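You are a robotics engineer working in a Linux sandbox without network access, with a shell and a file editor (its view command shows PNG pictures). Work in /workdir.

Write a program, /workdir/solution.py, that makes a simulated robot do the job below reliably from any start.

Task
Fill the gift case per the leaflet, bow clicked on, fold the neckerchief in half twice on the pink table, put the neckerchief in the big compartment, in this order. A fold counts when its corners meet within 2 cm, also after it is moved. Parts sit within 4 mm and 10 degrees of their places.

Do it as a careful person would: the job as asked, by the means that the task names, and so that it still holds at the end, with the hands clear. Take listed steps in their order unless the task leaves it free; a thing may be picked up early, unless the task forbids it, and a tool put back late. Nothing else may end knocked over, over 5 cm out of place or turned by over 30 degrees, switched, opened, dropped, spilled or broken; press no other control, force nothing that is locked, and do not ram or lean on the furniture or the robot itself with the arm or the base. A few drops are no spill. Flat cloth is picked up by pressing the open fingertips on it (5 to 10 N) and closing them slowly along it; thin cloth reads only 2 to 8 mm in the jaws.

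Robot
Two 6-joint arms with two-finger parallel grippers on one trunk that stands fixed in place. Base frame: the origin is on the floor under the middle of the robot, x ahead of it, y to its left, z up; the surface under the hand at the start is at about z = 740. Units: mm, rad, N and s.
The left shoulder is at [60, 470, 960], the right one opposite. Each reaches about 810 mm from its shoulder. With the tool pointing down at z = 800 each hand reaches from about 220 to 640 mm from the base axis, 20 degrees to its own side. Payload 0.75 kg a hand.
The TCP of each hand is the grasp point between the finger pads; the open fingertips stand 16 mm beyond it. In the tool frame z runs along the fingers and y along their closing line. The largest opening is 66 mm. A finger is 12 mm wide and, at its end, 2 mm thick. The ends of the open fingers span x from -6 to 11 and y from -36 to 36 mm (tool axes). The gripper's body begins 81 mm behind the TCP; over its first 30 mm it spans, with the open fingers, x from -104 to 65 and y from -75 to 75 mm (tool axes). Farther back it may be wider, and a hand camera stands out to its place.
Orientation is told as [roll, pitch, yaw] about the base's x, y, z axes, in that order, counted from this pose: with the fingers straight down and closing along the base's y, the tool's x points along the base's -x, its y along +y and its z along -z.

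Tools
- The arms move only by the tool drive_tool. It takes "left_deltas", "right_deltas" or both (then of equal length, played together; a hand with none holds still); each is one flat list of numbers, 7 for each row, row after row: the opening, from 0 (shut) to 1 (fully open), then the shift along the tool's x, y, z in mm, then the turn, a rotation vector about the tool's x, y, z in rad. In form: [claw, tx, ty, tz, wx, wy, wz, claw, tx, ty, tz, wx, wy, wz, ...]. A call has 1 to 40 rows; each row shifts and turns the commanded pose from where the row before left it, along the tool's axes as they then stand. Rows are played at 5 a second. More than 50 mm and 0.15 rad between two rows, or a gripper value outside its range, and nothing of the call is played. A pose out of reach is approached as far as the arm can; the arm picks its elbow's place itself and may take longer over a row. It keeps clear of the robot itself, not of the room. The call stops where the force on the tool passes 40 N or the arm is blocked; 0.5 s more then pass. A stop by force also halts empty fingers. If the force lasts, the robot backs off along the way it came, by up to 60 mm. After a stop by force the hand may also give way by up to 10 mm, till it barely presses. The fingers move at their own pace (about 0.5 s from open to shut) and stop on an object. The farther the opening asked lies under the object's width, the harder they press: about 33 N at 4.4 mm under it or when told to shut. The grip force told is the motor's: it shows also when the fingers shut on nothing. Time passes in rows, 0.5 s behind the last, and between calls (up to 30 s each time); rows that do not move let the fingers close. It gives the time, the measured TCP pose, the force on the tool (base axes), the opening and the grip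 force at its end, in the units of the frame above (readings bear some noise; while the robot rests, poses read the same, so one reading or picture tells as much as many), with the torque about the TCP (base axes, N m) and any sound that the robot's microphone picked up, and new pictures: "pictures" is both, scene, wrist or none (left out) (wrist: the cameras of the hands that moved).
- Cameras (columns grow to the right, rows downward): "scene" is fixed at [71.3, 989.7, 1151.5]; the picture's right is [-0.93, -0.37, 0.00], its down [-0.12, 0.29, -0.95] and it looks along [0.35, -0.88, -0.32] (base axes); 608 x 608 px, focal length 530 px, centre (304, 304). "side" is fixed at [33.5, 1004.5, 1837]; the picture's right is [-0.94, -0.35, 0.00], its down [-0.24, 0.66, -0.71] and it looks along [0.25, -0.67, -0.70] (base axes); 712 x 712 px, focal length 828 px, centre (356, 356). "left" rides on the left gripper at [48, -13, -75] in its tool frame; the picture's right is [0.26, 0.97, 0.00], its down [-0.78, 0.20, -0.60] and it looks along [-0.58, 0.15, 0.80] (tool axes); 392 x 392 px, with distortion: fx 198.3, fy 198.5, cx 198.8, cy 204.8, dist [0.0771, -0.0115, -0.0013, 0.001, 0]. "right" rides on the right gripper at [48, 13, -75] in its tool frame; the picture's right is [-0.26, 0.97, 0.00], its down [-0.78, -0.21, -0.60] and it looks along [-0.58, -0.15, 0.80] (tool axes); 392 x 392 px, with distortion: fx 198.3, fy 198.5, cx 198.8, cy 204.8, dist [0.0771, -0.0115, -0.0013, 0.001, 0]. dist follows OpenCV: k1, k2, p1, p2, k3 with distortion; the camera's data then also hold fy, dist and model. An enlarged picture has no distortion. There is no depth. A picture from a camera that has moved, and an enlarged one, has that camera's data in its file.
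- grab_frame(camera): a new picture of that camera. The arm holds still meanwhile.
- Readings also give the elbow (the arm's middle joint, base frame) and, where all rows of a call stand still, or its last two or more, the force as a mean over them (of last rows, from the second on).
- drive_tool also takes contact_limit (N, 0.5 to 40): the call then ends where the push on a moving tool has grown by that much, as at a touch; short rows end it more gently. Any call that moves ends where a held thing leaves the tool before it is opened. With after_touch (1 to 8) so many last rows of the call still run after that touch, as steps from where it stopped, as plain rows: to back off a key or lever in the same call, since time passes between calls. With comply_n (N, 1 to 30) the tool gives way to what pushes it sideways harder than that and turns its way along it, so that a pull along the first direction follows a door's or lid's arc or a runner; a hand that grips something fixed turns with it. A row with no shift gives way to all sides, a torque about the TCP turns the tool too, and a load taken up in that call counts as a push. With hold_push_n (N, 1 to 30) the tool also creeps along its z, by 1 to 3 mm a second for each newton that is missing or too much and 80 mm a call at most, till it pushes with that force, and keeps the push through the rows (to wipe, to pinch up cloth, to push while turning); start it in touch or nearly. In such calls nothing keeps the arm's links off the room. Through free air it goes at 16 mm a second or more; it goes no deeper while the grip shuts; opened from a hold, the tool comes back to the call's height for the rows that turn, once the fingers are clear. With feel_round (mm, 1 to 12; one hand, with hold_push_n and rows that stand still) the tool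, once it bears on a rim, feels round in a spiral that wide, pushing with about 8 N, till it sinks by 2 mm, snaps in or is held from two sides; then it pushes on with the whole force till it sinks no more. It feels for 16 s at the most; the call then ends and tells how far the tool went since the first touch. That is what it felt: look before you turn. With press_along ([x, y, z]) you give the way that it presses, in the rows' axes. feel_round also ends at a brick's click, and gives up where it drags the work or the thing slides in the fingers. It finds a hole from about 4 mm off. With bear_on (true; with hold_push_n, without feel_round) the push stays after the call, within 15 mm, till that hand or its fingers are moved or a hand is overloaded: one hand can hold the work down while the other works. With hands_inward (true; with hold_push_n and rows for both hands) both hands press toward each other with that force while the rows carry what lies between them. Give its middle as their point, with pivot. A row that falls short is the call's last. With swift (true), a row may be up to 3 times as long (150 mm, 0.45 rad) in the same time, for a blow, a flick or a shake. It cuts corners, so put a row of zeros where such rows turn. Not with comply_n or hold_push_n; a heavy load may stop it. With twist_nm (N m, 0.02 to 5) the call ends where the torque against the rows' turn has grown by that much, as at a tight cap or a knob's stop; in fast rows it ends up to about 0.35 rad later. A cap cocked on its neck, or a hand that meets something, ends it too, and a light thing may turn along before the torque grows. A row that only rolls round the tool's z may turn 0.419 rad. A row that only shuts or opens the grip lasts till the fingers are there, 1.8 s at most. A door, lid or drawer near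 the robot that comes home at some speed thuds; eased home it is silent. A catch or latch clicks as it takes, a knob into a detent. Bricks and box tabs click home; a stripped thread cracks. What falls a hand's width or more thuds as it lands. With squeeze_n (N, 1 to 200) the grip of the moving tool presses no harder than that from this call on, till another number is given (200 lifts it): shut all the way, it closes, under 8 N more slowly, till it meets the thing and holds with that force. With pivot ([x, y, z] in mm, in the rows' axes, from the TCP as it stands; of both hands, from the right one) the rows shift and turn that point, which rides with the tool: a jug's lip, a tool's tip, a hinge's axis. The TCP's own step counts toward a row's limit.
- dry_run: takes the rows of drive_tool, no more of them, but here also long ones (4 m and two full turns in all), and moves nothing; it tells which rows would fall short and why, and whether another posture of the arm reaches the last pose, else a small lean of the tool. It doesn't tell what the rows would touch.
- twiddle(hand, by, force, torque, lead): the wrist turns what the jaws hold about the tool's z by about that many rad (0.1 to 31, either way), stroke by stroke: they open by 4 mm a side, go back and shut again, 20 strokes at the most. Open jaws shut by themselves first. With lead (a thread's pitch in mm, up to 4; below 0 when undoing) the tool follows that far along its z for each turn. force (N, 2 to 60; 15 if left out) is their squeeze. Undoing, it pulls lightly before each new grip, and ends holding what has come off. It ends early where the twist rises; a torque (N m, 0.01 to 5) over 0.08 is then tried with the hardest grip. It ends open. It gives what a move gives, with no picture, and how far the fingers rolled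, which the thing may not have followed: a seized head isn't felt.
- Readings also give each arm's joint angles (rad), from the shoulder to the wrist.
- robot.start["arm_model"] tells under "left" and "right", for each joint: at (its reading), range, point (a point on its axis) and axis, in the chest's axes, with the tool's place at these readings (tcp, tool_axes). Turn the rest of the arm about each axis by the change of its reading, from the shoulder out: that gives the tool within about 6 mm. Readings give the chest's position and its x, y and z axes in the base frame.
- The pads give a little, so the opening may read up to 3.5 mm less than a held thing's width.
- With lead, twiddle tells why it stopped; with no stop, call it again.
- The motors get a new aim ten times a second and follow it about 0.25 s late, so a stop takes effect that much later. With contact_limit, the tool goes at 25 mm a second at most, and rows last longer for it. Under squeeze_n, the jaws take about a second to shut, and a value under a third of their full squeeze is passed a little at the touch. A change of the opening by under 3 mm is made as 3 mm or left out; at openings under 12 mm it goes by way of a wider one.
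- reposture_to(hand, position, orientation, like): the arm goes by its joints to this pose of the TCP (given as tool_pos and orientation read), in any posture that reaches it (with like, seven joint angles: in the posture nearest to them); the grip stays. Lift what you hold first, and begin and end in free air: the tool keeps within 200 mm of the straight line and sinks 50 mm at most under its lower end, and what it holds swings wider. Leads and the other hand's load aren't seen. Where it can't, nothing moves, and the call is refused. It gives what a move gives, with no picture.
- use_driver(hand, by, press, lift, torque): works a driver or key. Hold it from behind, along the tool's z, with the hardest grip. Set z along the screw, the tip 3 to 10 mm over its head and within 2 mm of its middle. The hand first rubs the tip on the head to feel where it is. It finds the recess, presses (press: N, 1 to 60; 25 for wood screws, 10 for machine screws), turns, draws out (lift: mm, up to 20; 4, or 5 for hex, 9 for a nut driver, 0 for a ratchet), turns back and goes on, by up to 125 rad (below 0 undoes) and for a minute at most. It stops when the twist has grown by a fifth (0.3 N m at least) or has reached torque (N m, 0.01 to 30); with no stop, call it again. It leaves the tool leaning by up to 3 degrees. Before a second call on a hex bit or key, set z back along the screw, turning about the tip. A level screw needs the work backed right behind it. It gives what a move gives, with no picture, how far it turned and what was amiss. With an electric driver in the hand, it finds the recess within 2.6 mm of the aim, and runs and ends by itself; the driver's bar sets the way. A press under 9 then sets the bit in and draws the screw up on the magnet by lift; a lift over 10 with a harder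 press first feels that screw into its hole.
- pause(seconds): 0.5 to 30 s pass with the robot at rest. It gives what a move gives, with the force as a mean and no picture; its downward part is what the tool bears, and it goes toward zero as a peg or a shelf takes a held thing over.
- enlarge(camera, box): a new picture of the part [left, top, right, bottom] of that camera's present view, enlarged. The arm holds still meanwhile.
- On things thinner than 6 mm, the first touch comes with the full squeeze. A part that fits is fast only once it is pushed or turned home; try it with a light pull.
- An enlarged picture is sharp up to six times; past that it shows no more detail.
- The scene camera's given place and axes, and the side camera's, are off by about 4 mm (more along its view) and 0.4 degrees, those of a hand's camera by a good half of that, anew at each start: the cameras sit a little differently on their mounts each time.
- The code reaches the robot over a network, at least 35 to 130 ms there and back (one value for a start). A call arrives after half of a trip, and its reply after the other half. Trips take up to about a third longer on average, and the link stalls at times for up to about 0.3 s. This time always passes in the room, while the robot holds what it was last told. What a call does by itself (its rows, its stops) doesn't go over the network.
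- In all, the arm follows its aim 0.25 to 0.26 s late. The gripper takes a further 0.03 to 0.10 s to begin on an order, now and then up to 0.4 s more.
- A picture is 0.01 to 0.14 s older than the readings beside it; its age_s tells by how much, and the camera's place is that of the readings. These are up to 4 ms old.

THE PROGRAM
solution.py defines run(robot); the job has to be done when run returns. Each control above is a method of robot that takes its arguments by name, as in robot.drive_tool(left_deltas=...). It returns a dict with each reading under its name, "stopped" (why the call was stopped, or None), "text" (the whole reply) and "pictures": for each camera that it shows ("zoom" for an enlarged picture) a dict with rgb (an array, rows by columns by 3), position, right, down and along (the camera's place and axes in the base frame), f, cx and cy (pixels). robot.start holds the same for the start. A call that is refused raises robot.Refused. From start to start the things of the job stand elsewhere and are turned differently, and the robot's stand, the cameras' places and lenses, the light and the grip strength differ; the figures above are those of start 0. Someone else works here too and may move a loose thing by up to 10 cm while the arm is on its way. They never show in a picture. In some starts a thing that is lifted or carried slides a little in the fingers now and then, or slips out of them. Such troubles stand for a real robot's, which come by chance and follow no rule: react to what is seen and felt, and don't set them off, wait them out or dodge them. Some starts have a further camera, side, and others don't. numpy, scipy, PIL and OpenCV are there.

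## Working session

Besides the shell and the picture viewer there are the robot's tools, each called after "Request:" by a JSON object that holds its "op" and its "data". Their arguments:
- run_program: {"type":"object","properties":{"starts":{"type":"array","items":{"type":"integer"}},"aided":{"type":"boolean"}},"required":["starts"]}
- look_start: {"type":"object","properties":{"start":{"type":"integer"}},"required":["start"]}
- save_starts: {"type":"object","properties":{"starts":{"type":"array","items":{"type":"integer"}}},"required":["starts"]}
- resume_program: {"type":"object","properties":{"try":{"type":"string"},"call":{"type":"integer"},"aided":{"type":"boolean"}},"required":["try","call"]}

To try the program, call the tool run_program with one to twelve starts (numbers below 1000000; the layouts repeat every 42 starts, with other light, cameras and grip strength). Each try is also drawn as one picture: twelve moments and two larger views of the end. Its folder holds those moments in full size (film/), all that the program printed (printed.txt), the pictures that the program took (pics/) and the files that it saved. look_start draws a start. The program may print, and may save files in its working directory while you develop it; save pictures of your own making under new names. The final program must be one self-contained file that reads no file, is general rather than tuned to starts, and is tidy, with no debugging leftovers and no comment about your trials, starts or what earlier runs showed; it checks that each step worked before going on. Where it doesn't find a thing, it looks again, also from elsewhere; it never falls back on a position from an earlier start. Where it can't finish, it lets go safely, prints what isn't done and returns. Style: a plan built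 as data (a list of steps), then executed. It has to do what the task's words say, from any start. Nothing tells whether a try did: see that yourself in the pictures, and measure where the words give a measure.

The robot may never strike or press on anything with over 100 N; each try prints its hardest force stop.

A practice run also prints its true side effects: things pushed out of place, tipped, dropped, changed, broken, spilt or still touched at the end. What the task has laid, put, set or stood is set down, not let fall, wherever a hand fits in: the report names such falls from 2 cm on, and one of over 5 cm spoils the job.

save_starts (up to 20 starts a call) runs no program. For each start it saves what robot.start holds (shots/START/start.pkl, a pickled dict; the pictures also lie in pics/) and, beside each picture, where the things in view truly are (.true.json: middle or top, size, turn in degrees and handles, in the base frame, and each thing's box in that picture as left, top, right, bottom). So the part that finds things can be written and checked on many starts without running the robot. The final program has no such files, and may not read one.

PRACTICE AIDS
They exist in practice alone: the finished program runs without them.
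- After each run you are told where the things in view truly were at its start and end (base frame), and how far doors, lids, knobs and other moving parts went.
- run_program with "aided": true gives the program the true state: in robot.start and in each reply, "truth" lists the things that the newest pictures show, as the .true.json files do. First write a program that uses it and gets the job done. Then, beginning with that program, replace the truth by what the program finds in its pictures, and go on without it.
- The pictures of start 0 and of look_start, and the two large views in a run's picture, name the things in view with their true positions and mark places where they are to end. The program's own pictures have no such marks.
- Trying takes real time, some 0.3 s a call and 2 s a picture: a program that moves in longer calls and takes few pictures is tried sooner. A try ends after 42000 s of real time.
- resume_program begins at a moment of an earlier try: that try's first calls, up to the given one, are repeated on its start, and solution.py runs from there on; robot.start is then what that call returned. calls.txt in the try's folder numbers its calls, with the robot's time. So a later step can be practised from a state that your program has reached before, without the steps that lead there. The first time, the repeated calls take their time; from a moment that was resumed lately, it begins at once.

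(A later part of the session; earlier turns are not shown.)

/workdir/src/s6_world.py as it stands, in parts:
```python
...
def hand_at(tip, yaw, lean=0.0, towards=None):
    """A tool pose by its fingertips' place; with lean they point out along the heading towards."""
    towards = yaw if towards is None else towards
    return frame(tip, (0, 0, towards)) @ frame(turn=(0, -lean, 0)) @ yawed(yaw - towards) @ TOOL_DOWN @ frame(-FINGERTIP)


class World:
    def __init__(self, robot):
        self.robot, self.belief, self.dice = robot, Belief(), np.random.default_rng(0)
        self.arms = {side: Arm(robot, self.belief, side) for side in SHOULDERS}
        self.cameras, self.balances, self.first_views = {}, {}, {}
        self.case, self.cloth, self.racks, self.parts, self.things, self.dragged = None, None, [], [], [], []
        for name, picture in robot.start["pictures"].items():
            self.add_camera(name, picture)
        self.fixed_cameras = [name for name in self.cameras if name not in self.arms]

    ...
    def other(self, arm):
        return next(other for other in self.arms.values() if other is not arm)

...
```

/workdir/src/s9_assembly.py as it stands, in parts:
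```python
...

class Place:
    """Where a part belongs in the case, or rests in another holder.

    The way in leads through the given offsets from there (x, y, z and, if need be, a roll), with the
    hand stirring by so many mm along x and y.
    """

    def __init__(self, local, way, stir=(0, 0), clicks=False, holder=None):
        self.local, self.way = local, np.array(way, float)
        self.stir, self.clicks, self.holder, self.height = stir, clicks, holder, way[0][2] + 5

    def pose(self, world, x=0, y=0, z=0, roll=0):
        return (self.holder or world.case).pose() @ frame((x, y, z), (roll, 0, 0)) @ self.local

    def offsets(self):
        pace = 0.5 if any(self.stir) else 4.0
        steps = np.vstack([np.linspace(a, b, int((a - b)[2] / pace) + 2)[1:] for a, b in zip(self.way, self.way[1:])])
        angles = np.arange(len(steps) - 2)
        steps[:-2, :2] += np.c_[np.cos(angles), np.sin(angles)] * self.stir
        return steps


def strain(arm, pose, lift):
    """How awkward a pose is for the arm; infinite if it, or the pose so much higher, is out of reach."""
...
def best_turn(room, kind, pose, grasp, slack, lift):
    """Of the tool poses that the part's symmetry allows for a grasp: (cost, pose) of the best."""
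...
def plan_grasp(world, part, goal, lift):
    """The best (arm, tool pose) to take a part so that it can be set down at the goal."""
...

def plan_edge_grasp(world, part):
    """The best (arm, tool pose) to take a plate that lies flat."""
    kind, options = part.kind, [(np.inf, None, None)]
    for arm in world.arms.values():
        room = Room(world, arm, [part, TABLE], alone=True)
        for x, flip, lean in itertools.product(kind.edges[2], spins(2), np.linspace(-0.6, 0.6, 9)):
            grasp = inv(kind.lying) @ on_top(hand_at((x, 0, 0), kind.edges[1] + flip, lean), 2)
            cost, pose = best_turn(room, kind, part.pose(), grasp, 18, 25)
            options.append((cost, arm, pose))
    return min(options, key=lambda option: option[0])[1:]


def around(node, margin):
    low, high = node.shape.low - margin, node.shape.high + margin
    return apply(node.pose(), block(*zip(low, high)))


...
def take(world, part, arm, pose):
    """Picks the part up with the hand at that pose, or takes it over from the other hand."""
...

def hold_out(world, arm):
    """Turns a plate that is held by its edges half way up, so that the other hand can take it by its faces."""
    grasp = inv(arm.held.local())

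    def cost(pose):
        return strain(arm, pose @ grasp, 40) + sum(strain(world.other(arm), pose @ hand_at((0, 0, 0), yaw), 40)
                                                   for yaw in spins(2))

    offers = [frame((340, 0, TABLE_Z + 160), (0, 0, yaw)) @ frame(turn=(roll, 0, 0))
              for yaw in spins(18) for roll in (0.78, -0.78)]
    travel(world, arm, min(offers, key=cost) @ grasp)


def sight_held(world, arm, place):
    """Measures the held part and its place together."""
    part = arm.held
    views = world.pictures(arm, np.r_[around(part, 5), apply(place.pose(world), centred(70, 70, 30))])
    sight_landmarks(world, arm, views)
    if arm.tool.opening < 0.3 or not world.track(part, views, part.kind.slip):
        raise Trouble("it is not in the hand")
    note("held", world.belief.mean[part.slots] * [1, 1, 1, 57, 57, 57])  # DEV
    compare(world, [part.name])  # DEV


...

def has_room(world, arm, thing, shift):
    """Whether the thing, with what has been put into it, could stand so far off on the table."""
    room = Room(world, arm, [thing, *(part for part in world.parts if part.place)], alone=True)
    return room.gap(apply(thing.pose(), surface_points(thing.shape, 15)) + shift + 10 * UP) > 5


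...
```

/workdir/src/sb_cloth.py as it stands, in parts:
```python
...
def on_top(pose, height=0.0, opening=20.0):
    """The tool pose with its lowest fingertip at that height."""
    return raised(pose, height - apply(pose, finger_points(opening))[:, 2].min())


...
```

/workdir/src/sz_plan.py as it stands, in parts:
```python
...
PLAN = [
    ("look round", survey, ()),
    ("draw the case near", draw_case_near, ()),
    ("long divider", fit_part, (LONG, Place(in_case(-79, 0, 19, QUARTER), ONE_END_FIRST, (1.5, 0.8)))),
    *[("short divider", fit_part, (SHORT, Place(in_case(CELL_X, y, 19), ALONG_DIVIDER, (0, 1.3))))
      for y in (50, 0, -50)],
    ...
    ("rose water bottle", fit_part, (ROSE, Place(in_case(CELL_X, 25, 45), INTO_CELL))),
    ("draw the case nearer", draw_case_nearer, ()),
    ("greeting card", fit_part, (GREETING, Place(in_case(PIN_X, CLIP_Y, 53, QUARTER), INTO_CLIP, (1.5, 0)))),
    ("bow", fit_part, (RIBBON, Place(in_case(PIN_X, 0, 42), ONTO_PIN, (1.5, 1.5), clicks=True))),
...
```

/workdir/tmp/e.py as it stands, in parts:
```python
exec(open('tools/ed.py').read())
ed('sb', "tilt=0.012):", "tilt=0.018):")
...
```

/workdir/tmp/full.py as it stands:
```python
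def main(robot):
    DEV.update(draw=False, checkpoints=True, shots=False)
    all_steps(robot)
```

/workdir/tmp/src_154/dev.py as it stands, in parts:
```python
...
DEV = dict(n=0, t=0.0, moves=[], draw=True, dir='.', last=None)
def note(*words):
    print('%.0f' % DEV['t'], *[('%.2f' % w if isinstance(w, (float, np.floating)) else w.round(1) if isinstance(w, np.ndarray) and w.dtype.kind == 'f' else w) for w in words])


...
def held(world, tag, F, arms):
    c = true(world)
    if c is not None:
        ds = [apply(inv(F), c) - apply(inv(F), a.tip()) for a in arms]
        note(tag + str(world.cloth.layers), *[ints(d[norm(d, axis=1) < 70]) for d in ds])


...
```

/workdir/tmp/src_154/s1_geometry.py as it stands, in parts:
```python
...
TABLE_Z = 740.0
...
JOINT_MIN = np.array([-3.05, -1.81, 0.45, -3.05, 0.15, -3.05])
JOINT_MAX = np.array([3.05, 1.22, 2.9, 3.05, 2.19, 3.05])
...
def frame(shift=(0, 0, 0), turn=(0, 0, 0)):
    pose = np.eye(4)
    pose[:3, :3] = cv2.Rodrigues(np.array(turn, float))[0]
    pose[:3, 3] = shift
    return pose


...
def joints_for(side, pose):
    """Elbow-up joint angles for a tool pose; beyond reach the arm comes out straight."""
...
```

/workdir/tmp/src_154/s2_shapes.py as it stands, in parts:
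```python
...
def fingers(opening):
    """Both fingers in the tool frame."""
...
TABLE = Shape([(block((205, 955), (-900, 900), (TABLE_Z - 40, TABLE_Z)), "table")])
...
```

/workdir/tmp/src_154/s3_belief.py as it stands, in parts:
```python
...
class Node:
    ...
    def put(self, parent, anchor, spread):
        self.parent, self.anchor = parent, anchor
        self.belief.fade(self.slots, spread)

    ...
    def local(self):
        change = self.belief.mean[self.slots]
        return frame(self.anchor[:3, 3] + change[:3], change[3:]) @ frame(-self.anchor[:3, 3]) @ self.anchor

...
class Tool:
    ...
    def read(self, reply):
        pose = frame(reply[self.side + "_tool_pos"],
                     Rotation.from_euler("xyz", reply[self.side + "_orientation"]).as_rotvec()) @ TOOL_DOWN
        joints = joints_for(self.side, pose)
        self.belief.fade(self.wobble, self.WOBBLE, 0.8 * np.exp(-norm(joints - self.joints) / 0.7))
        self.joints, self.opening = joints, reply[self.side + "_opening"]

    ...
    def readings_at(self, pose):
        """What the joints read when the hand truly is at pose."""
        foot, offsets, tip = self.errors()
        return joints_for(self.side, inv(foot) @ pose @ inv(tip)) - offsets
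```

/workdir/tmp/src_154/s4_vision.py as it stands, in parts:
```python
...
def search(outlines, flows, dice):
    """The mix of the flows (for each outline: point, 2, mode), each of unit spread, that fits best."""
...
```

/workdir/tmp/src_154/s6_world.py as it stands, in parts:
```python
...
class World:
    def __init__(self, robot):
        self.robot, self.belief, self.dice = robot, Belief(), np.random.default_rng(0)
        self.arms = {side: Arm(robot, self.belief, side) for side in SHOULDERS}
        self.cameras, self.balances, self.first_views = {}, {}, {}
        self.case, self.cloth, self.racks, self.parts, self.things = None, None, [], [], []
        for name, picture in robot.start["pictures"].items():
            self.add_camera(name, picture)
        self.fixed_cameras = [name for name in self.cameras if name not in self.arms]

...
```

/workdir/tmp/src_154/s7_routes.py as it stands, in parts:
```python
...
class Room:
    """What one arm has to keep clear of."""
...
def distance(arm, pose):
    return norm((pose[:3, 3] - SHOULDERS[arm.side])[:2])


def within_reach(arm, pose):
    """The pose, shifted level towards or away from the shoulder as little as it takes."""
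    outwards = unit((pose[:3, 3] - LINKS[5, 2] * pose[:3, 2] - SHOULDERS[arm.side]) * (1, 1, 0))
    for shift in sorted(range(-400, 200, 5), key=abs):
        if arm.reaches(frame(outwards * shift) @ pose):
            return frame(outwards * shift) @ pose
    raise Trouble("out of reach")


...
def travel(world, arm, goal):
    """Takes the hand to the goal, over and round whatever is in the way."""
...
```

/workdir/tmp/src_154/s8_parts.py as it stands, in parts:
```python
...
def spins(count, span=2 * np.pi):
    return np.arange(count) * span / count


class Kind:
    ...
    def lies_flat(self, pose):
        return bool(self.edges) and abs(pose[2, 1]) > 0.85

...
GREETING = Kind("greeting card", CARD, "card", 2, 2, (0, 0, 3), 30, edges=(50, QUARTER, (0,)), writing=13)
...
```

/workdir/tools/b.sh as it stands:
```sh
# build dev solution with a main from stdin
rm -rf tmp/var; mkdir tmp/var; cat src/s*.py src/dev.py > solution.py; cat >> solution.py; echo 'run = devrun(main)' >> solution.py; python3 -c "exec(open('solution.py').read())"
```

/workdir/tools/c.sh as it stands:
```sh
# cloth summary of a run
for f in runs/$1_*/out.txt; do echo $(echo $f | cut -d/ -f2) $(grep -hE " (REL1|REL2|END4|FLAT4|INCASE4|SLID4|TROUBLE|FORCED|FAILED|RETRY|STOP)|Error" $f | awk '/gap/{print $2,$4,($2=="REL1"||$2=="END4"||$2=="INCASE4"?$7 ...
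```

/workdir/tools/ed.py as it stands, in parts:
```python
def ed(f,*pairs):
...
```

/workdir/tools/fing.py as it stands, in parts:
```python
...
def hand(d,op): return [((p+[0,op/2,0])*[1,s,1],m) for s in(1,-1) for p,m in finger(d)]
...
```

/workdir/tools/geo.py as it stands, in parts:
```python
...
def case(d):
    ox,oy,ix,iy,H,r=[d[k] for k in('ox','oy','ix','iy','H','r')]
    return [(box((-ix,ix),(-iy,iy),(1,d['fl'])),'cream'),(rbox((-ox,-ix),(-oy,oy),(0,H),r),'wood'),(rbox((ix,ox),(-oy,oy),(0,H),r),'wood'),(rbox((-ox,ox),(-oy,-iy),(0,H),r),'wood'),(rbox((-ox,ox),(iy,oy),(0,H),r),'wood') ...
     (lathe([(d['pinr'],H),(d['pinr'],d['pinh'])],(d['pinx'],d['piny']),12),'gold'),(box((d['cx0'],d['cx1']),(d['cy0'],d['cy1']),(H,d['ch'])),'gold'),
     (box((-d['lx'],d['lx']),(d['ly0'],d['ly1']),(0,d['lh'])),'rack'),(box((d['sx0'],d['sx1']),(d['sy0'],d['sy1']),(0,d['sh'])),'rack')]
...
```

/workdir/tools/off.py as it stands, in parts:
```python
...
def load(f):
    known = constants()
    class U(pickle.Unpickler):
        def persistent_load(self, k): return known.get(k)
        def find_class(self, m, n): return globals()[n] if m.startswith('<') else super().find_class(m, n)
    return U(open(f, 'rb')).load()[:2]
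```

View /workdir/tmp/m.png

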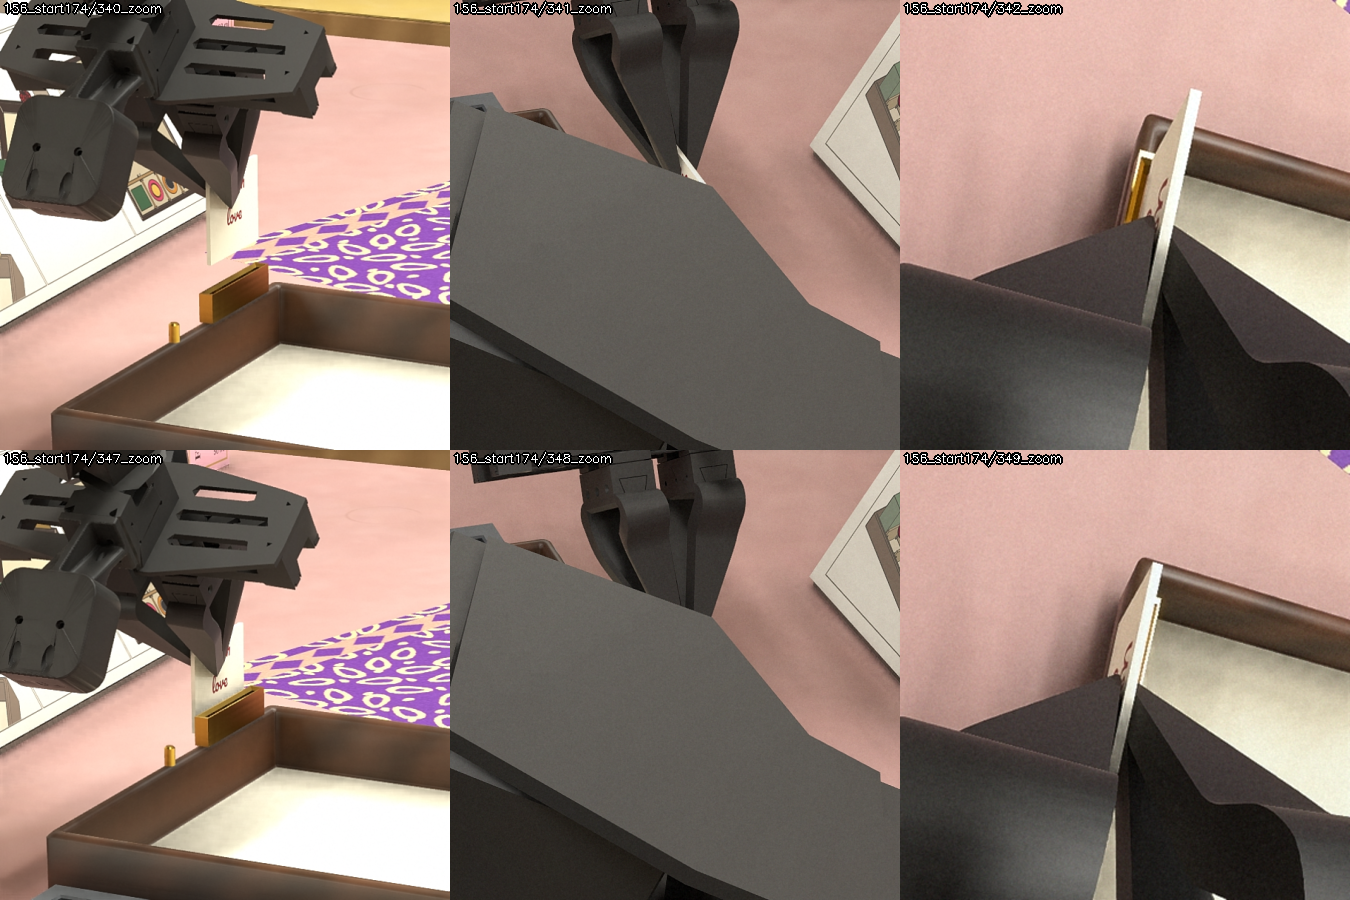

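```bash
cd /workdir && cat > tools/card.py <<'E'
import glob,re,sys
for f in sorted(glob.glob('runs/1*_start*/out.txt')):
    n=int(f.split('/')[1].split('_')[0])
    if n<int(sys.argv[1]): continue
    t=open(f).read()
    m=re.search(r'STEP greeting card(.*?)(STEP bow|FAILED)',t,re.S)
    if not m: continue
    b=m.group(1)
    errs=re.findall(r'held \[([^\]]*)\]\n\d+ ERR greet \[([^\]]*)\]',b)
    seat=re.findall(r'SEATED greet \w+ \[([^\]]*)\].*true \[([^\]]*)\]',b)
    print(f.split('/')[1],'retry',b.count('RETRY'),'|'.join(' '.join(h.split()[0:3:2])+' e '+' '.join(e.split()) for h,e in errs[:2]),' seat',' '.join(seat[-1][0].split()) if seat else '', 'true',' '.join(seat[-1][1].split()) if seat else '')
E
python3 tools/card.py 120; cat src/dev.py | sed -n 1,140p
```

```text
125_start100 retry 0 0.1 -0.8 e 0.3 -0.2 1.|0.3 -1. e 1.1 -0.6 0.4  seat 0.4 -0.4 0.8 true 0.4 0. 0.
125_start86 retry 0 0.4 0.3 e 0.1 -1.5 -0.6|0.9 -0.4 e 1. -0.6 0.9  seat -0.3 0.7 0.1 true -0.6 0. 0.
125_start92 retry 0 0.7 -0. e 0.1 -0.3 -0.6|0.9 -0. e 1.2 -0.3 -0.8  seat 0.3 0.1 0.1 true -0.6 0. 0.
125_start96 retry 0 -2.6 4.9 e 1.5 -1.3 -0.9|-2.5 4.4 e 1. -0.2 -0.6  seat 0.5 -0.4 0. true -0.6 0. 0.
125_start97 retry 0 -0.4 0.2 e 0.9 -0.1 0.|-0.4 0.5 e 0.8 0.4 0.7  seat 0. -0.2 0.5 true -0.6 0. 0.
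128_start103 retry 0 -0. -0.6 e -0.6 -0.5 0.|-0.6 -1.2 e 0.2 0.5 0.4  seat -0.4 0.3 0.3 true 0.4 1. 0.
128_start104 retry 0 -1. -0.3 e 0.2 1. -0.1|-0.3 -0.2 e 0.7 0.7 -0.  seat -0.2 0.9 0.2 true -0.6 0. 0.
128_start106 retry 0 -0.1 -0. e -0.1 -0.3 -0.|-0.1 -0.1 e -0.1 -0.5 0.4  seat 0.5 -0.4 0.1 true 0.4 0. 0.
128_start110 retry 0 -1.8 6.2 e 0.8 -0.3 0.7|-1.8 6.4 e 0.5 -0.1 0.7  seat -0.1 -0.3 0.5 true -0.6 0. 0.
128_start89 retry 0 -0.3 0.7 e -0.8 -1.8 -0.5|-0.2 0.6 e 0.2 -2. -0.3  seat 0.8 -0.5 -1.9 true 1.4 2. 0.
128_start97 retry 0 0.1 0.6 e 0.6 -0.2 0.3|0.1 0.8 e 0.5 -0.4 0.1  seat 0.6 -0.9 0.5 true 0.4 0. 0.
137_start105 retry 0 0.3 0.4 e -0.3 0.6 0.|0.3 -0.2 e 0.4 0.7 0.  seat 0.2 -0.5 -0.1 true 0.4 0. 0.
137_start114 retry 0 0. -0.2 e -0.6 -0.1 -0.3|-0.7 3.1 e 0.7 -2.4 1.3  seat 0.1 -0.6 0.2 true 0.4 1. 0.
137_start87 retry 0 0.7 -0.7 e 0.3 0.4 0.9|1.3 -0.4 e 0.7 -0.8 0.7  seat 0.8 0.4 -0.5 true -0.6 0. 0.
137_start88 retry 0 0.5 -0. e 0.5 -0.6 -0.2|0.8 -0.1 e 0.3 -0.9 -0.6  seat 0.4 0.2 0.1 true 0.4 1. 0.
137_start98 retry 0 0.1 0.3 e 1.1 0.4 -1.|0.5 -0.3 e 1.7 0.5 0.2  seat -0.2 0.6 0.2 true -1.6 0. 0.
137_start99 retry 2 0.6 -0.2 e 1.1 0.6 0.4|0.9 -0.3 e 1. 0.6 0.  seat 1.9 -1.5 -1.9 true -0.6 0. 0.
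141_start38 retry 0   seat  true 
141_start39 retry 0   seat  true 
141_start40 retry 0   seat  true 
141_start41 retry 0   seat  true 
146_start34 retry 0 0.9 0.6 e 0.1 -1.4 -0.6|1. 0.6 e 1.2 -2. -0.2  seat 0.1 0.7 0.4 true -0.6 1.6 0.
147_start76 retry 0 0.6 0.2 e 1.2 -0.6 -1.|1. 0. e 1.1 -1.4 0.3  seat 0.1 -0.4 1.5 true -0.6 -0.3 0.
150_start0 retry 0 1. -0.6 e -0.6 -0.8 -0.6|1.1 -0.7 e -0.1 -1.9 -0.8  seat 1.4 -2.8 -0.8 true 0.4 1.6 0.
150_start132 retry 0 -1.2 -0.5 e -0.2 -1.3 0.4|-0.7 -0.9 e -0.2 -0.8 -0.  seat 0.2 0.3 0.6 true 0.4 1. 0.
150_start143 retry 0 -0.2 -0.2 e 0.7 0.7 0.5|-0. -0.5 e 1.6 0.1 0.1  seat -0.2 0.4 0.8 true -0.6 -0.4 0.
150_start144 retry 0 0.3 0.2 e 0. -1. -0.4|1. -0.3 e -0.4 -2.1 0.6  seat 0.6 0.1 0.2 true 0.4 1. 0.
150_start149 retry 0 0.2 -1.1 e 0.1 0. 0.5|0.2 -1.1 e 0.3 -0.4 1.  seat 0.1 -0.3 0.6 true 0.4 0. 0.
150_start150 retry 0 0.1 0. e -0.1 -2. 0.1|0.3 -0.2 e -0.6 -1.6 0.2  seat -0.2 0.6 0.2 true 0.4 2. 0.
151_start132 retry 0 -0.4 -0.3 e 0.7 0.2 0.1|-0.3 -0.2 e 1.4 0.8 0.3  seat 0.3 -0.3 0.6 true -0.6 -0.4 0.
151_start153 retry 0 -0.2 -0.4 e -0.1 0.8 -0.5|-0.2 -0.4 e 0.3 0.9 0.7  seat 0.2 -0.8 0.2 true 0.4 -1. 0.
151_start154 retry 0 -0.1 -0.3 e 0.7 -0.2 -0.1|-0.7 -0.4 e 1.1 0.7 -0.6  seat 0.1 0.5 0.4 true 0.4 -0.4 0.
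151_start155 retry 0 0. -0.3 e 0.9 -0.1 -0.4|0.1 -0.7 e 0.9 0.3 0.1  seat 0.6 -0.4 0. true -0.6 0.1 0.
151_start157 retry 0 0.4 -0.4 e 1. 0.3 -0.2|1. -0.8 e 0.9 -0.8 0.4  seat 0.4 0.2 -0. true -0.6 0.6 0.
151_start35 retry 0 -0.5 0.3 e 1. 0.5 1.2|-0.3 0.2 e 1.4 -0.7 1.6  seat 0. -0. 1.9 true -0.6 0.6 0.
155_start160 retry 0 0.4 0.7 e 0.5 -0.8 -0.6|0.6 0.2 e 1.2 -1.2 -0.6  seat 0.1 0.4 0.1 true -0.6 1.1 0.
155_start162 retry 0 0.1 0.1 e 0. -0.6 -0.3|0.2 0.1 e 0.7 -0.8 0.1  seat 1.3 -1.7 -0.6 true 0.4 1. 0.
155_start165 retry 0 0.2 0.8 e 1.2 0.4 -0.6|0.3 1.1 e 1.2 0.1 -1.5  seat 0.3 -0.3 0. true -0.6 -0.4 0.
155_start171 retry 0 0.4 -0.6 e -0.3 -0.5 0.1|0.5 -0.6 e 0.4 -1.3 0.3  seat 0.1 -0.4 0.4 true 0.4 0. 0.
155_start52 retry 0 -0.4 1.2 e -1. -0.1 -0.6|-0.5 0.8 e -0.8 -0.1 0.1  seat 2.1 -1.2 0.1 true -77.4 260.4 0.
155_start75 retry 0 -0.2 0.2 e 0.7 0.2 0.6|-0.2 0.1 e 0.6 -0.3 -0.1  seat -0.3 -0.6 0.2 true -74.4 261.3 0.
156_start160 retry 0 0.2 0.4 e 1. -0.1 -0.8|0.4 0.1 e 1.2 0.6 -0.5  seat 2.1 -2.3 -0.7 true -0.6 -0.3 0.
156_start172 retry 0 0.3 -0.9 e -0.3 -1.8 0.6|0.2 -0.6 e 0.7 -1.2 0.7  seat 0.8 0.6 -0.1 true 0.4 2. 0.
156_start173 retry 0 -0.3 -0.4 e 0.3 -0.2 0.2|-0.1 -0.6 e 0.2 -0.3 0.8  seat 0.6 -0.9 0.5 true 0.4 0. 0.
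156_start174 retry 6 -0.6 -1.3 e 0.4 -0.1 -0.3|-1.8 -3.8 e -0.9 2.8 1.3  seat -0. 0.3 0.2 true -0.6 1. 0.
156_start52 retry 0 -0.7 1. e -0.4 0.5 -0.1|-0.8 0.4 e -0.9 -0.2 -0.1  seat 1.5 -1.3 0.1 true -97.6 247.7 0.
156_start75 retry 1 -0.5 0.2 e -0.1 1.1 0.6|-0.3 0.1 e 0.6 0.9 0.2  seat 0.3 -1.2 0.2 true -98.6 247.8 0.


import contextlib, pickle, time, os, traceback
np.set_printoptions(precision=2, suppress=True, linewidth=200)
DEV = dict(n=0, t=0.0, moves=[], draw=True, dir='.', last=None)


def note(*words):
    print('%.0f' % DEV['t'], *[('%.2f' % w if isinstance(w, (float, np.floating)) else w.round(1) if isinstance(w, np.ndarray) and w.dtype.kind == 'f' else w) for w in words])


def record(reply):
    DEV['t'] = reply['time_s']
    if reply['stopped'] or 'short' in reply['text'] or 'measured one' in reply['text']:
        note('STOP', [l[:40] + l[40:].split('as the arm can')[-1][:90] for l in reply['text'].split('\n') if 'stopped in' in l or 'reach' in l])


def trace(view, node, outline, share):
    if not DEV['draw']:
        return
    if not hasattr(view, 'im'):
        DEV['n'] += 1
        view.id = DEV['n']
        view.im = np.clip(view.rgb[..., ::-1], 0, 255).astype(np.uint8).copy()
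        view.k = 0
    if len(outline) >= 12:
        view.pose = view.camera.pose()
        off, q = outline.match(2)
        for u, g in zip(outline.pixels, q):
            cv2.circle(view.im, tuple(np.round(u * 16).astype(int)), 6, (0, 255, 0) if g > 0.25 else (255, 255, 0), -1, cv2.LINE_AA, 4)
        view.k += 1
        cv2.putText(view.im, '%s %.2f' % (node.name, share), (3, 14 + 12 * view.k), 0, 0.4, (255, 255, 255), 1)
    cv2.imwrite('%s/v%03d_%s.jpg' % (DEV['dir'], view.id, view.camera.name), view.im, [1, 92])


class Recorder:
    def __init__(self, robot):
        self.robot, self.start, self.Refused, self.log, self.truth = robot, robot.start, robot.Refused, [('start', {}, robot.start)], {}

    def __getattr__(self, name):
        def call(**k):
            r = getattr(self.robot, name)(**k)
            self.log.append((name, k, r))
            if r.get('truth'):
                new = {t['name'] for t in r['truth']}
                same = DEV.get('truth_t') == DEV['t']
                DEV['truth'] = r['truth'] + [t for t in DEV.get('truth') or [] if t['name'] not in new or (same and t['centre'] not in [u.get('centre') for u in r['truth']] if 'centre' in t else False)]
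                DEV['truth_t'] = DEV['t']
            return r
        return call


def devrun(main):
    def go(robot):
        rec = Recorder(robot)
        with contextlib.redirect_stdout(open('out.txt', 'w', buffering=1)):
            try:
                t = time.time()
                main(rec)
            except Exception:
                print(traceback.format_exc())
            finally:
                print('real', time.time() - t, 'cpu', time.process_time())
                pickle.dump(DEV['moves'], open('moves.pkl', 'wb'))
                pickle.dump([(n, k, {a: ({c: {d: e for d, e in p.items() if d != 'rgb'} for c, p in b.items()} if a == 'pictures' else b) for a, b in r.items()}) for n, k, r in rec.log], open('log.pkl', 'wb'))
    return go


def compare(world, names=None):
    tr = DEV.get('truth') or []
    c = [t for t in tr if t['name'] == 'gift case']
    if not c:
        return
    M = frame((*c[0]['centre'][:2], 740), (0, 0, np.radians(c[0]['yaw'] + 90))) @ inv(world.case.pose())
    out = []
    for p in world.things:
        T = M @ p.pose()
        ts = [t for t in tr if t['name'] == p.name]
        if names and (p.name not in names or p is not next(x for x in world.parts if x.name == p.name and not x.place)):
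            continue
        if ts:
            t = min(ts, key=lambda t: norm(T[:3, 3] - t['centre']))
            n = 360 / getattr(getattr(p, 'kind', None), 'symmetry', 4)
            out.append('%s %s %.0f' % (p.name[:5], (T[:3, 3] - t['centre']).round(1), 0 if n < 20 else (np.degrees(heading(T[:, 0])) - t.get('yaw', 0) + 45) % 90 - 45))
        else:
            out.append('%s @%s %.0f' % (p.name[:7], T[:3, 3].round(), np.degrees(heading(T[:, 0]))))
    note('ERR', '; '.join(out), 'MISSING', [p.name for p in world.parts if p not in world.things])


def true_misfit(part, place):
    tr = DEV.get('truth') or []
    c = [t for t in tr if t['name'] == 'gift case']
    ts = [t for t in tr if t['name'] == part.name]
    if not c or not ts:
        return None
    M = inv(frame((*c[0]['centre'][:2], 740), (0, 0, np.radians(c[0]['yaw'] + 90))))
    t = min(ts, key=lambda t: norm(apply(M, t['centre']) - place.local[:3, 3]))
    return '%s yaw %s tilt %s case %s %s' % ((apply(M, t['centre']) - place.local[:3, 3]).round(1), t['yaw'], t.get('tilt'), c[0]['centre'][:2], c[0]['yaw'])


def all_steps(robot, first=0, last=99):
    world = DEV['world'] = World(robot)
    for name, f, a in PLAN[:2] + PLAN[max(first, 2):last]:
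        note('STEP', name)
        checkpoint(world, 'step%d' % [id(s[2]) if s[2] else s[0] for s in PLAN].index(id(a) if a else name))
        if not carry_out(world, name, f, a):
            return note('FAILED', name)


def variant():
    for k in range(99):
        try:
            os.mkdir('/workdir/tmp/var/%d' % k)
            note('VARIANT', k)
            return k
        except FileExistsError:
            pass


def true(world):
    """true corners in the belief's frame (tied by the case)"""
    for cam in world.fixed_cameras[::-1] + ['right', 'left']:
        tr = world.robot.grab_frame(camera=cam).get('truth') if world.robot.start.get('truth') else None
        t = [t for t in tr or [] if t['name'] == 'neckerchief']
        if t:
            c = DEV['corners'] = np.array(t[0]['own_corners'], float); DEV['top'] = int(t[0]['top_z'] - 740), t[0].get('lies_open')
            if world.cloth.layers == 1 and c[:, 2].max() < 742 and norm(c[0] - c[3]) > 300:
                DEV['M'] = world.cloth.pose() @ inv(frame((*c.mean(0)[:2], 740), (0, 0, heading(c[2] - c[1] + c[3] - c[0]))))
            return apply(DEV.get('M', np.eye(4)), c)


def ints(a):
    return str(np.round(a).astype(int).tolist()).replace(' ', '')


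def near(world, tag, F):
    c = true(world)
    if c is not None:
        d = apply(inv(F), c); note(tag, ints(d[norm(d, axis=1) < 60]))
```

```bash
cd /workdir && cat tools/ed.py tmp/res.py; sed -n 140,224p src/dev.py | grep -n -A25 "def checkpoint"; cp -r src tmp/src_156; python3 - <<'E'
exec(open('tools/ed.py').read())
s=open('src/s9_assembly.py').read()
a=s.index('def plan_edge_grasp'); b=s.index('def around')
s=s[:a]+'''def plan_first_grasp(world, part):
    """The best (arm, tool pose) to take a plate for the other hand: by its edges if it lies flat, else by a corner."""
    kind, options = part.kind, [(np.inf, None, None)]
    if kind.lies_flat(part.pose()):
        grasps = [inv(kind.lying) @ on_top(hand_at((x, 0, 0), kind.edges[1] + flip, lean), 2)
                  for x, flip, lean in itertools.product(kind.edges[2], spins(2), np.linspace(-0.6, 0.6, 9))]
    else:
        grasps = [hand_at((part.shape.low[0] + 10, 0, 5), flip, ASLANT, 0) for flip in spins(2)]
    for arm in world.arms.values():
        room = Room(world, arm, [part, TABLE], alone=True)
        for grasp in grasps:
            cost, pose = best_turn(room, kind, part.pose(), grasp, 18, 25)
            options.append((cost, arm, pose))
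    return min(options, key=lambda option: option[0])[1:]


'''+s[b:]
a=s.index('def hold_out'); b=s.index('def sight_held')
s=s[:a]+'''def hold_out(world, arm):
    """Holds a plate between the arms, so that the other hand can take it by its faces, square to this one."""
    grasp = inv(arm.held.local())
    rolls, lean = ((ASLANT, -ASLANT), 0) if arm.held.kind.lies_flat(arm.held.local()) else ((0,), -np.arcsin(grasp[0, 2]))

    def cost(pose):
        takings = [pose @ hand_at((0, 0, 0), flip, lean, 0) for flip in spins(2)]
        return strain(arm, pose @ grasp, 40) + sum(strain(world.other(arm), taking, 40) for taking in takings)

    offers = [frame((340, 0, TABLE_Z + 160), (0, 0, yaw)) @ frame(turn=(roll, 0, 0)) for yaw in spins(18) for roll in rolls]
    note("OFFER", np.array([cost(offer) for offer in offers]))  # DEV
    travel(world, arm, min(offers, key=cost) @ grasp)


'''+s[b:]
s=s.replace('''class Place:''','''ASLANT = 0.78  # how far both hands lean when one takes a plate over from the other


class Place:''',1)
open('src/s9_assembly.py','w').write(s)
E
cat > tmp/t.py <<'E'
exec(open('tools/off.py').read())
for run in ('156_start75','156_start52'):
  for step in (10,11):
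    world,_=load('runs/%s/cp_step%d.pkl'%(run,step))
    print(run,step,world.case.pose()[:2,3])
    card=next(p for p in world.parts if p.kind.name=='greeting card'); bow=next(p for p in world.parts if p.kind.name=='red bow')
    pc=[s for s in PLAN if s[0]=='greeting card'][0][2][1]; pb=[s for s in PLAN if s[0]=='bow'][0][2][1]
    arm,pose=plan_grasp(world,bow,pb.pose(world),pb.height)
    print('bow',arm and arm.side, arm and np.degrees(np.arccos(-pose[2,2])))
    arm,pose=plan_first_grasp(world,card)
    print('card',arm and arm.side, arm and np.degrees(joints_for(arm.side,pose)), arm and pose[:3,:3].round(2).tolist())
    grasp=inv(card.pose())@pose; other=world.other(arm)
    lean=-np.arcsin(grasp[0,2])
    for yaw in spins(18):
        P=frame((340,0,TABLE_Z+160),(0,0,yaw))
        c=[strain(arm,P@grasp,40)]+[strain(other,P@hand_at((0,0,0),f,lean,0),40) for f in spins(2)]
        if c[0]<9: print(int(np.degrees(yaw)),np.round(c,2))
print(np.degrees(JOINT_MIN),np.degrees(JOINT_MAX))
E
python3 tmp/t.py
```

```text
def ed(f,*pairs):
    import glob
    f=glob.glob(f'src/{f}*')[0];s=open(f).read()
    for a,b in zip(pairs[::2],pairs[1::2]):
        if isinstance(a,tuple):
            assert s.count(a[0])==1,(s.count(a[0]),a[0]);i=s.index(a[0]);j=s.index(a[1],i+1) if a[1] else len(s);s=s[:i]+b+s[j:]
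        else:
            assert s.count(a)==1,(s.count(a),a);s=s.replace(a,b)
    open(f,'w').write(s)
def main(robot):
    DEV.update(draw=False, checkpoints=True, shots=False)
    world, _ = restore(robot, 'RUN/cp_stepFIRST')
    for k, (name, f, a) in list(enumerate(PLAN))[FIRST:LAST]:
        note('STEP', name); checkpoint(world, 'step%d' % k)
        if not carry_out(world, name, f, a): return note('FAILED', name)
40:def checkpoint(world, tag, extra=None):
41-    import sys, types
42-    if not DEV.get('checkpoints'):
43-        return
44-    m = sys.modules[__name__] = types.ModuleType(__name__); m.__dict__.update(globals())
45-
46-    class P(pickle.Pickler):
47-        def persistent_id(self, o):
48-            return 'robot' if o is world.robot else 'none' if isinstance(o, np.ndarray) and o.size > 140000 and o is not world.belief.cov else known.get(id(o))
49-    known = constants(); known = {id(v): k for k, v in known.items()}
50-    P(open('cp_%s.pkl' % tag, 'wb')).dump((world, extra, {k: DEV[k] for k in ('M', 't') if k in DEV}))
51-    note('CHECKPOINT', tag, len(world.robot.log) - 1)
52-
53-
54-def constants():
55-    c = {k: v for k, v in globals().items() if isinstance(v, (Shape, Kind))}
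56-    c.update({'plan%d_%d' % (i, j): a for i, step in enumerate(PLAN) for j, a in enumerate(step[2])})
57-    return c
58-
59-
60-def restore(robot, tags, force=False):
61-    """finds the checkpoint whose joints match robot.start"""
62-    import sys, types, glob
63-    m = sys.modules[__name__] = types.ModuleType(__name__); m.__dict__.update(globals()); known = constants()
64-
65-    class U(pickle.Unpickler):
156_start75 10 [390.71 -49.3 ]
0 PLAN red bow 2.69
bow left 35.0
card left [-27.27  40.99  97.67 -18.89  83.08 -17.7 ] [[-0.71, 0.0, -0.7], [0.0, 1.0, 0.0], [0.7, -0.0, -0.71]]
40 [1.08 1.18 1.24]
59 [1.06  inf  inf]
80 [1.07 1.16 1.23]
100 [1.18 1.08 1.09]
140 [1.21 1.12 1.08]
160 [1.08  inf  inf]
180 [1.06  inf  inf]
200 [1.08  inf  inf]
156_start75 11 [383.49 -33.17]
0 PLAN red bow 2.37
bow left 29.999999999999993
card left [-27.27  40.99  97.67 -18.89  83.08 -17.71] [[-0.71, 0.0, -0.7], [0.0, 1.0, 0.0], [0.7, -0.0, -0.71]]
40 [1.09 1.18 1.24]
59 [1.06  inf  inf]
80 [1.07 1.16 1.23]
100 [1.18 1.08 1.09]
140 [1.21 1.12 1.08]
160 [1.08  inf  inf]
180 [1.06  inf  inf]
200 [1.07  inf  inf]
156_start52 10 [395.21 -48.57]
0 PLAN red bow 2.62
bow left 35.0
card left [-26.82  41.53  96.46 -18.5   83.82 -17.58] [[-0.71, 0.0, -0.7], [0.0, 1.0, 0.0], [0.7, -0.0, -0.71]]
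40 [1.07 1.2  1.26]
59 [1.05  inf  inf]
80 [1.08 1.18 1.25]
100 [1.24 1.08 1.09]
140 [1.23 1.1  1.07]
160 [1.09  inf  inf]
180 [1.06  inf  inf]
200 [1.08  inf  inf]
156_start52 11 [387.86 -31.74]
0 PLAN red bow 2.28
bow left 29.999999999999993
card left [-26.82  41.53  96.46 -18.5   83.82 -17.58] [[-0.71, 0.0, -0.7], [0.0, 1.0, 0.0], [0.7, -0.0, -0.71]]
40 [1.07 1.2  1.26]
59 [1.05  inf  inf]
80 [1.08 1.18 1.25]
100 [1.24 1.08 1.09]
140 [1.23 1.1  1.07]
160 [1.09  inf  inf]
180 [1.06  inf  inf]
200 [1.08  inf  inf]
[-174.75 -103.71   25.78 -174.75    8.59 -174.75] [174.75  69.9  166.16 174.75 125.48 174.75]
```

```bash
cd /workdir && sed -n '/^def pull_case/,$p' tmp/src_154/s9_assembly.py; grep -h -E "PULLED" runs/155_start{52,75,160}/out.txt runs/156_start{160,172,173}/out.txt; grep -h -A1 "PLAN red bow" runs/15[0-6]*/out.txt | grep -v "^--" | paste - - | awk '{print $5,$NF}' | tr '\n' ';'; echo;  grep -h -A1 "PLAN red bow" runs/1[0-4]*/out.txt | grep -v "^--" | paste - - | awk '{print $5,$NF}' | tr '\n' ';'; echo; grep -h -A1 "PLAN greeting" runs/1[2-5]*/out.txt | grep -v "^--" | grep -E "take" | awk '{print $NF}' | tr '\n' ';'; sh tools/c.sh 155 | cut -c1-400
```

```text
def pull_case(world, arm, handle, length):
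    """Pulls the case outwards by a point of its wall, as far as there is room; tells whether there was any."""
    case, room = world.case.pose(), Room(world, arm, [world.case, *(p for p in world.parts if p.place)], alone=True)
    hull, grasp = surface_points(CASE, 15) + 10 * UP, hand_at(handle + 22 * UP, -arm.sign * QUARTER * (not handle[1]))
    pulls = [unit(handle) * part for part in np.arange(18, length, 6)]
    pulls = list(itertools.takewhile(lambda pull: room.gap(apply(case, hull + pull)) > 7, pulls))
    if not pulls or not arm.reaches(case @ grasp) or room.gap(apply(case @ grasp, finger_points(24))) < 4:
        return False
    make_way(world, arm)
    arm.grip = 24
    travel(world, arm, raised(case @ grasp, 30))
    arm.settle(raised(case @ grasp, 20), 2.0)
    arm.move(case @ grasp)
    arm.set_grip(0, squeeze_n=30)
    arm.move(case @ frame(pulls[-1]) @ inv(case) @ arm.pose(), step=4)
    world.case.anchor = world.case.anchor @ frame(pulls[-1])
    arm.set_grip(18)
    arm.move(raised(arm.pose(), 60))
    world.track(world.case, world.pictures(arm, around(world.case, 20)), on_table(4, 0.03))
    note("PULLED", pulls[-1], inv(case) @ world.case.pose()[:, 3], np.degrees(heading(world.case.pose()[:, 0])))  # DEV
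    return True


def draw_case_near(world):
    """While the clip is at the very end of the arm's reach, pulls the case nearer by a corner or by its near wall."""
    card = next(part for part in world.parts if part.kind is GREETING)
    arm = min(world.arms.values(), key=lambda arm: distance(arm, card.pose()))
    for _ in range(6):
        case = world.case.pose()
        excess = min(norm((apply(case, (PIN_X, CLIP_Y, 0)) - arm.tool.mount.pose()[:3, 3])[:2]) - 655, 31)
        if not (pull_case(world, arm, np.array([-112, 103.5 * arm.sign, 0]), excess)
                or pull_case(world, arm, np.array([-138.5, 0, 0]), min(excess, case[0, 3] - 345))):
            return
86 PULLED gift case [-30.   0.   0.] [397.4 -52.2] 0.65
100 PULLED gift case [-30.   -0.3   0. ] [387.2 -50. ] 0.93
113 PULLED gift case [-30.   -0.5   0. ] [378.1 -47.6] 0.92
125 PULLED gift case [-30.   -0.5   0. ] [372.9 -46.7] 1.05
136 PULLED gift case [-27.   -0.5   0. ] [368.3 -45.2] 1.00
148 PULLED gift case [-21.   -0.4   0. ] [369.  -44.7] 0.91
84 PULLED gift case [-30.  -0.   0.] [388.2 -49.5] 0.81
96 PULLED gift case [-30.   -0.4   0. ] [363.3 -48.4] 1.51
107 PULLED gift case [-18.   -0.5   0. ] [361.  -47.5] 1.80
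86 PULLED gift case [-30.   -0.1   0. ] [442.8  51.6] 0.95
100 PULLED gift case [-22.4  20.    0. ] [423.5  72.6] 0.96
114 PULLED gift case [-21.   -0.4   0. ] [406.2  74.6] 1.44
82 PULLED gift case [-30.   -0.1   0. ] [438.4  49.5] 0.73
97 PULLED gift case [-22.3  20.1   0. ] [418.4  70.9] 0.90
110 PULLED gift case [-18.   -0.3   0. ] [405.   72.5] 1.34
84 PULLED gift case [-22.   20.4   0. ] [401.3  69.5] -0.11
79 PULLED gift case [-22.1  20.3   0. ] [399.6  64.2] -0.04
2.07 25.00;1.51 15.00;1.47 15.00;1.43 10.00;1.46 10.00;1.49 10.00;1.74 15.00;1.50 15.00;1.63 15.00;1.49 15.00;1.56 15.00;1.42 10.00;1.51 10.00;1.62 10.00;1.40 10.00;1.39 10.00;1.58 10.00;1.65 15.00;1.52 15.00;1.66 15.00;1.66 15.00;
2.31 30.00;1.70 15.00;1.66 15.00;1.66 15.00;1.67 15.00;1.61 15.00;1.56 15.00;1.56 15.00;1.50 10.00;1.56 10.00;1.37 10.00;1.45 10.00;1.50 10.00;2.32 30.00;1.58 15.00;1.63 15.00;1.63 15.00;1.63 15.00;1.63 15.00;1.50 15.00;1.65 15.00;1.64 15.00;1.64 15.00;1.71 20.00;1.47 10.00;1.38 10.00;1.61 15.00;1.68 20.00;1.61 15.00;0.79 0.00;1.46 10.00;1.47 10.00;1.37 10.00;1.51 15.00;1.66 15.00;0.79 0.00;1.46 10.00;1.42 10.00;1.58 10.00;1.49 10.00;1.52 15.00;1.53 10.00;1.85 20.00;1.48 15.00;1.38 10.00;1.56 15.00;1.61 15.00;1.60 15.00;1.75 15.00;1.65 15.00;
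30.00;35.00;30.00;35.00;0.00;30.00;30.00;30.00;30.00;30.00;0.00;30.00;30.00;30.00;30.00;35.00;30.00;35.00;30.00;35.00;35.00;40.00;30.00;35.00;35.00;30.00;30.00;30.00;30.00;35.00;30.00;35.00;35.00;30.00;30.00;30.00;30.00;30.00;30.00;0.00;0.13;0.07;0.29;0.25;0.26;5.70;0.06;0.00;0.07;0.04;15.32;0.05;0.06;0.08;0.11;30.00;30.00;30.00;35.00;35.01;40.00;0.00;0.23;0.16;0.33;0.25;0.20;0.13;0.14;0.00;0.12;0.11;0.17;0.10;0.13;0.04;0.04;155_start160 STOP ['stopped in row 4 (left hand): the held thing left th; TROUBLE the arm was stopped; STOP ['stopped in row 7 (left hand): the held thing left th; TROUBLE the arm was stopped; TROUBLE the neckerchief has slipped out; TROUBLE the neckerchief does not lie spread out; TROUBLE the neckerchief does not lie spread out; TROUBLE the neckerchief does not lie spread out; TROUBLE the neckerc
155_start162 REL1 8 [[1,-4,3],[1,8,1]] REL2 20 END4 10 [[-1,-2,2],[3,8,2],[3,0,6]] FLAT4 9 INCASE4 12 [[-1,-4,1],[3,7,1],[6,1,8]] 0.20
155_start165 REL1 10 [[-3,-3,9],[6,9,1]] REL2 16 END4 11 [[4,7,7],[3,5,9],[-7,4,8]] FLAT4 11 INCASE4 10 [[4,7,6],[5,4,8],[-1,5,7]] 0.20
155_start171 REL1 7 [[3,-3,5],[3,6,1]] REL2 13 END4 9 [[4,0,0],[1,7,5],[0,5,5]] FLAT4 9 INCASE4 9 [[5,-2,0],[2,5,4],[2,5,4]] 0.20
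155_start52 TROUBLE it lay awkwardly, and is set down elsewhere first; TROUBLE it lay awkwardly, and is set down elsewhere first; TROUBLE it lay awkwardly, and is set down elsewhere first; TROUBLE it lay awkwardly, and is set down elsewhere first; TROUBLE it lay awkwardly, and is set down elsewhere first; TROUBLE it lay awkwardly, and is set down elsewhere first; TROUBLE it lay awkwardly, and is s
155_start75 TROUBLE its place is out of reach; RETRY short divider; RETRY short divider; RETRY short divider; TROUBLE its place is out of reach; TROUBLE its place is out of reach; TROUBLE its place is out of reach; TROUBLE its place is out of reach; RETRY short divider; TROUBLE it lay awkwardly, and is set down elsewhere first; TROUBLE it lay awkwardly, and is set down elsewhere first; TROUBLE it 
```

```bash
cd /workdir && python3 - <<'E'
exec(open('tools/ed.py').read())
old=open('tmp/src_154/s9_assembly.py').read()
tail=old[old.index('def pull_case'):].replace("case[0, 3] - 345","case[0, 3] - 378")
ed('s9',('def has_room',None),tail,
'''    if kind.lies_flat(part.pose()):
        arm, pose = plan_edge_grasp(world, part)
        take(world, part, arm, pose)
        hold_out(world, arm)
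''','''    fetcher = min(world.arms.values(), key=lambda arm: distance(arm, part.pose()))
    if kind.lies_flat(part.pose()) or kind is GREETING and distance(fetcher, place.pose(world)) > 700:
        arm, pose = plan_first_grasp(world, part)
        take(world, part, arm, pose)
        hold_out(world, arm)
''')
ed('s6','self.things, self.dragged = None, None, [], [], [], []','self.things = None, None, [], [], []')
ed('sz','''    ("draw the case nearer", draw_case_nearer, ()),
''','')
E
grep -n "min(world.arms.values(), key=lambda arm: distance" src/*.py; cat tmp/card.py; cat > tmp/t.py <<'E'
exec(open('tools/off.py').read())
world,_=load('runs/156_start75/cp_step9.pkl')
card=next(p for p in world.parts if p.kind.name=='greeting card')
pc=[s for s in PLAN if s[0]=='greeting card'][0][2][1]
arm,pose=plan_first_grasp(world,card)
grasp=inv(card.pose())@pose; other=world.other(arm)
lean=-np.arcsin(grasp[0,2])
for yaw in np.radians(range(20,160,20)):
    P=frame((340,0,TABLE_Z+160),(0,0,yaw))
    print(int(np.degrees(yaw)),np.degrees(joints_for('left',P@grasp)).round(),[np.degrees(joints_for('right',P@hand_at((0,0,0),f,lean,0))).round() for f in spins(2)])
    arm.tool.joints=arm.tool.readings_at(P@grasp); arm.held=card; arm.hand.shape=fingers(1); card.put(arm.tool,inv(grasp),np.zeros(6))
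    a,p=plan_grasp(world,card,pc.pose(world),pc.height)
    if a: print('   ',(inv(card.pose())@p)[:3,:3].round(2).tolist(),np.degrees(joints_for('right',p)).round())
E
python3 tmp/t.py
```

```text
src/s9_assembly.py:325:    fetcher = min(world.arms.values(), key=lambda arm: distance(arm, part.pose()))
src/s9_assembly.py:366:    arm = min(world.arms.values(), key=lambda arm: distance(arm, card.pose()))
src/sc_folding.py:210:    arm = min(world.arms.values(), key=lambda arm: distance(arm, middle))
def main(robot):
    DEV.update(draw=True, checkpoints=False, shots=False)
    world, _ = restore(robot, '105_start61/cp_step10', True)
    world.forget(next(p for p in world.parts if p.kind is GREETING))
    globals()['TRIES'] = 3
    note(carry_out(world, *PLAN[10]))Traceback (most recent call last):
  File "/workdir/tmp/t.py", line 3, in <module>
    card=next(p for p in world.parts if p.kind.name=='greeting card')
  File "/workdir/tmp/t.py", line 3, in <genexpr>
    card=next(p for p in world.parts if p.kind.name=='greeting card')
                                        ^^^^^^^^^^^
AttributeError: 'Fold' object has no attribute 'name'
```

```bash
cd /workdir && python3 - <<'E'
exec(open('tools/ed.py').read())
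ed('s9','''    fetcher = min(world.arms.values(), key=lambda arm: distance(arm, part.pose()))
    if kind.lies_flat(part.pose()) or kind is GREETING and distance(fetcher, place.pose(world)) > 700:
''','''    if kind.lies_flat(part.pose()) or kind is GREETING and distance(nearer_arm(world, part.pose()), place.pose(world)) > 700:
''','min(world.arms.values(), key=lambda arm: distance(arm, card.pose()))','nearer_arm(world, card.pose())')
ed('sc','min(world.arms.values(), key=lambda arm: distance(arm, middle))','nearer_arm(world, middle)')
ed('s7','''def within_reach''','''def nearer_arm(world, pose):
    return min(world.arms.values(), key=lambda arm: distance(arm, pose))


def within_reach''')
E
sed -i "s/^world,_=load/PLAN.insert(10,('x',None,()))\nworld,_=load/" tmp/t.py; python3 tmp/t.py
```

```text
20 [-44.  69.  11. -44. 115. 102.] [array([ 71.,  25.,  95., -54.,  43.,  87.]), array([ 72.,  25.,  96., -55.,  42., -91.])]
0 PLAN greeting card 1.72
    [[0.94, -0.0, 0.34], [-0.0, -1.0, -0.0], [0.34, -0.0, -0.94]] [  66.   31.   76.  -16.   60. -128.]
40 [-42.  45.  59. -44.  86. 105.] [array([ 66.,  20., 103., -51.,  23.,  68.]), array([  66.,   20.,  105.,  -55.,   23., -108.])]
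0 PLAN greeting card 1.79
    [[0.94, -0.0, 0.34], [-0.0, -1.0, -0.0], [0.34, 0.0, -0.94]] [  62.   27.   81.   -9.   53. -153.]
59 [-42.  33.  80. -49.  65.  99.] [array([ 59.,  18., 106.,   4.,  11.,  -5.]), array([ 59.,  18., 108.,   5.,   9., 175.])]
0 PLAN greeting card inf
80 [-45.  24.  96. -54.  45.  89.] [array([ 52.,  20., 103.,  52.,  25., -70.]), array([ 51.,  20., 105.,  55.,  24., 106.])]
0 PLAN greeting card 1.80
    [[0.94, -0.0, 0.34], [-0.0, -1.0, -0.0], [0.34, 0.0, -0.94]] [ 56.  27.  81.  10.  54. 151.]
100 [-51.  18. 106. -54.  25.  72.] [array([ 47.,  26.,  94.,  54.,  44., -88.]), array([46., 26., 95., 55., 44., 90.])]
0 PLAN greeting card 1.73
    [[0.94, -0.0, 0.34], [-0.0, -1.0, -0.0], [0.34, 0.0, -0.94]] [ 53.  30.  76.  17.  61. 127.]
119 [-59.  16. 109.  -4.  10.   5.] [array([ 44.,  34.,  80.,  49.,  64., -98.]), array([43., 34., 80., 50., 64., 81.])]
0 PLAN greeting card 1.71
    [[0.94, -0.0, 0.34], [-0.0, -1.0, -0.0], [0.34, 0.0, -0.94]] [ 52.  35.  68.  20.  71. 106.]
140 [-67.  17. 106.  53.  24. -70.] [array([  44.,   45.,   60.,   45.,   84., -105.]), array([43., 45., 60., 45., 84., 74.])]
0 PLAN greeting card 1.71
    [[0.94, -0.0, 0.34], [-0.0, -1.0, -0.0], [0.34, 0.0, -0.94]] [51. 41. 57. 20. 82. 88.]
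```

```bash
cd /workdir && sh tools/b.sh < tmp/full.py && python3 tools/unused.py
```

```text
local trace off
def variant
def restore
arg draw_silhouette free
def persistent_id
def persistent_load
var off 2297
attr truth 2307
undefined set() longest 213
```

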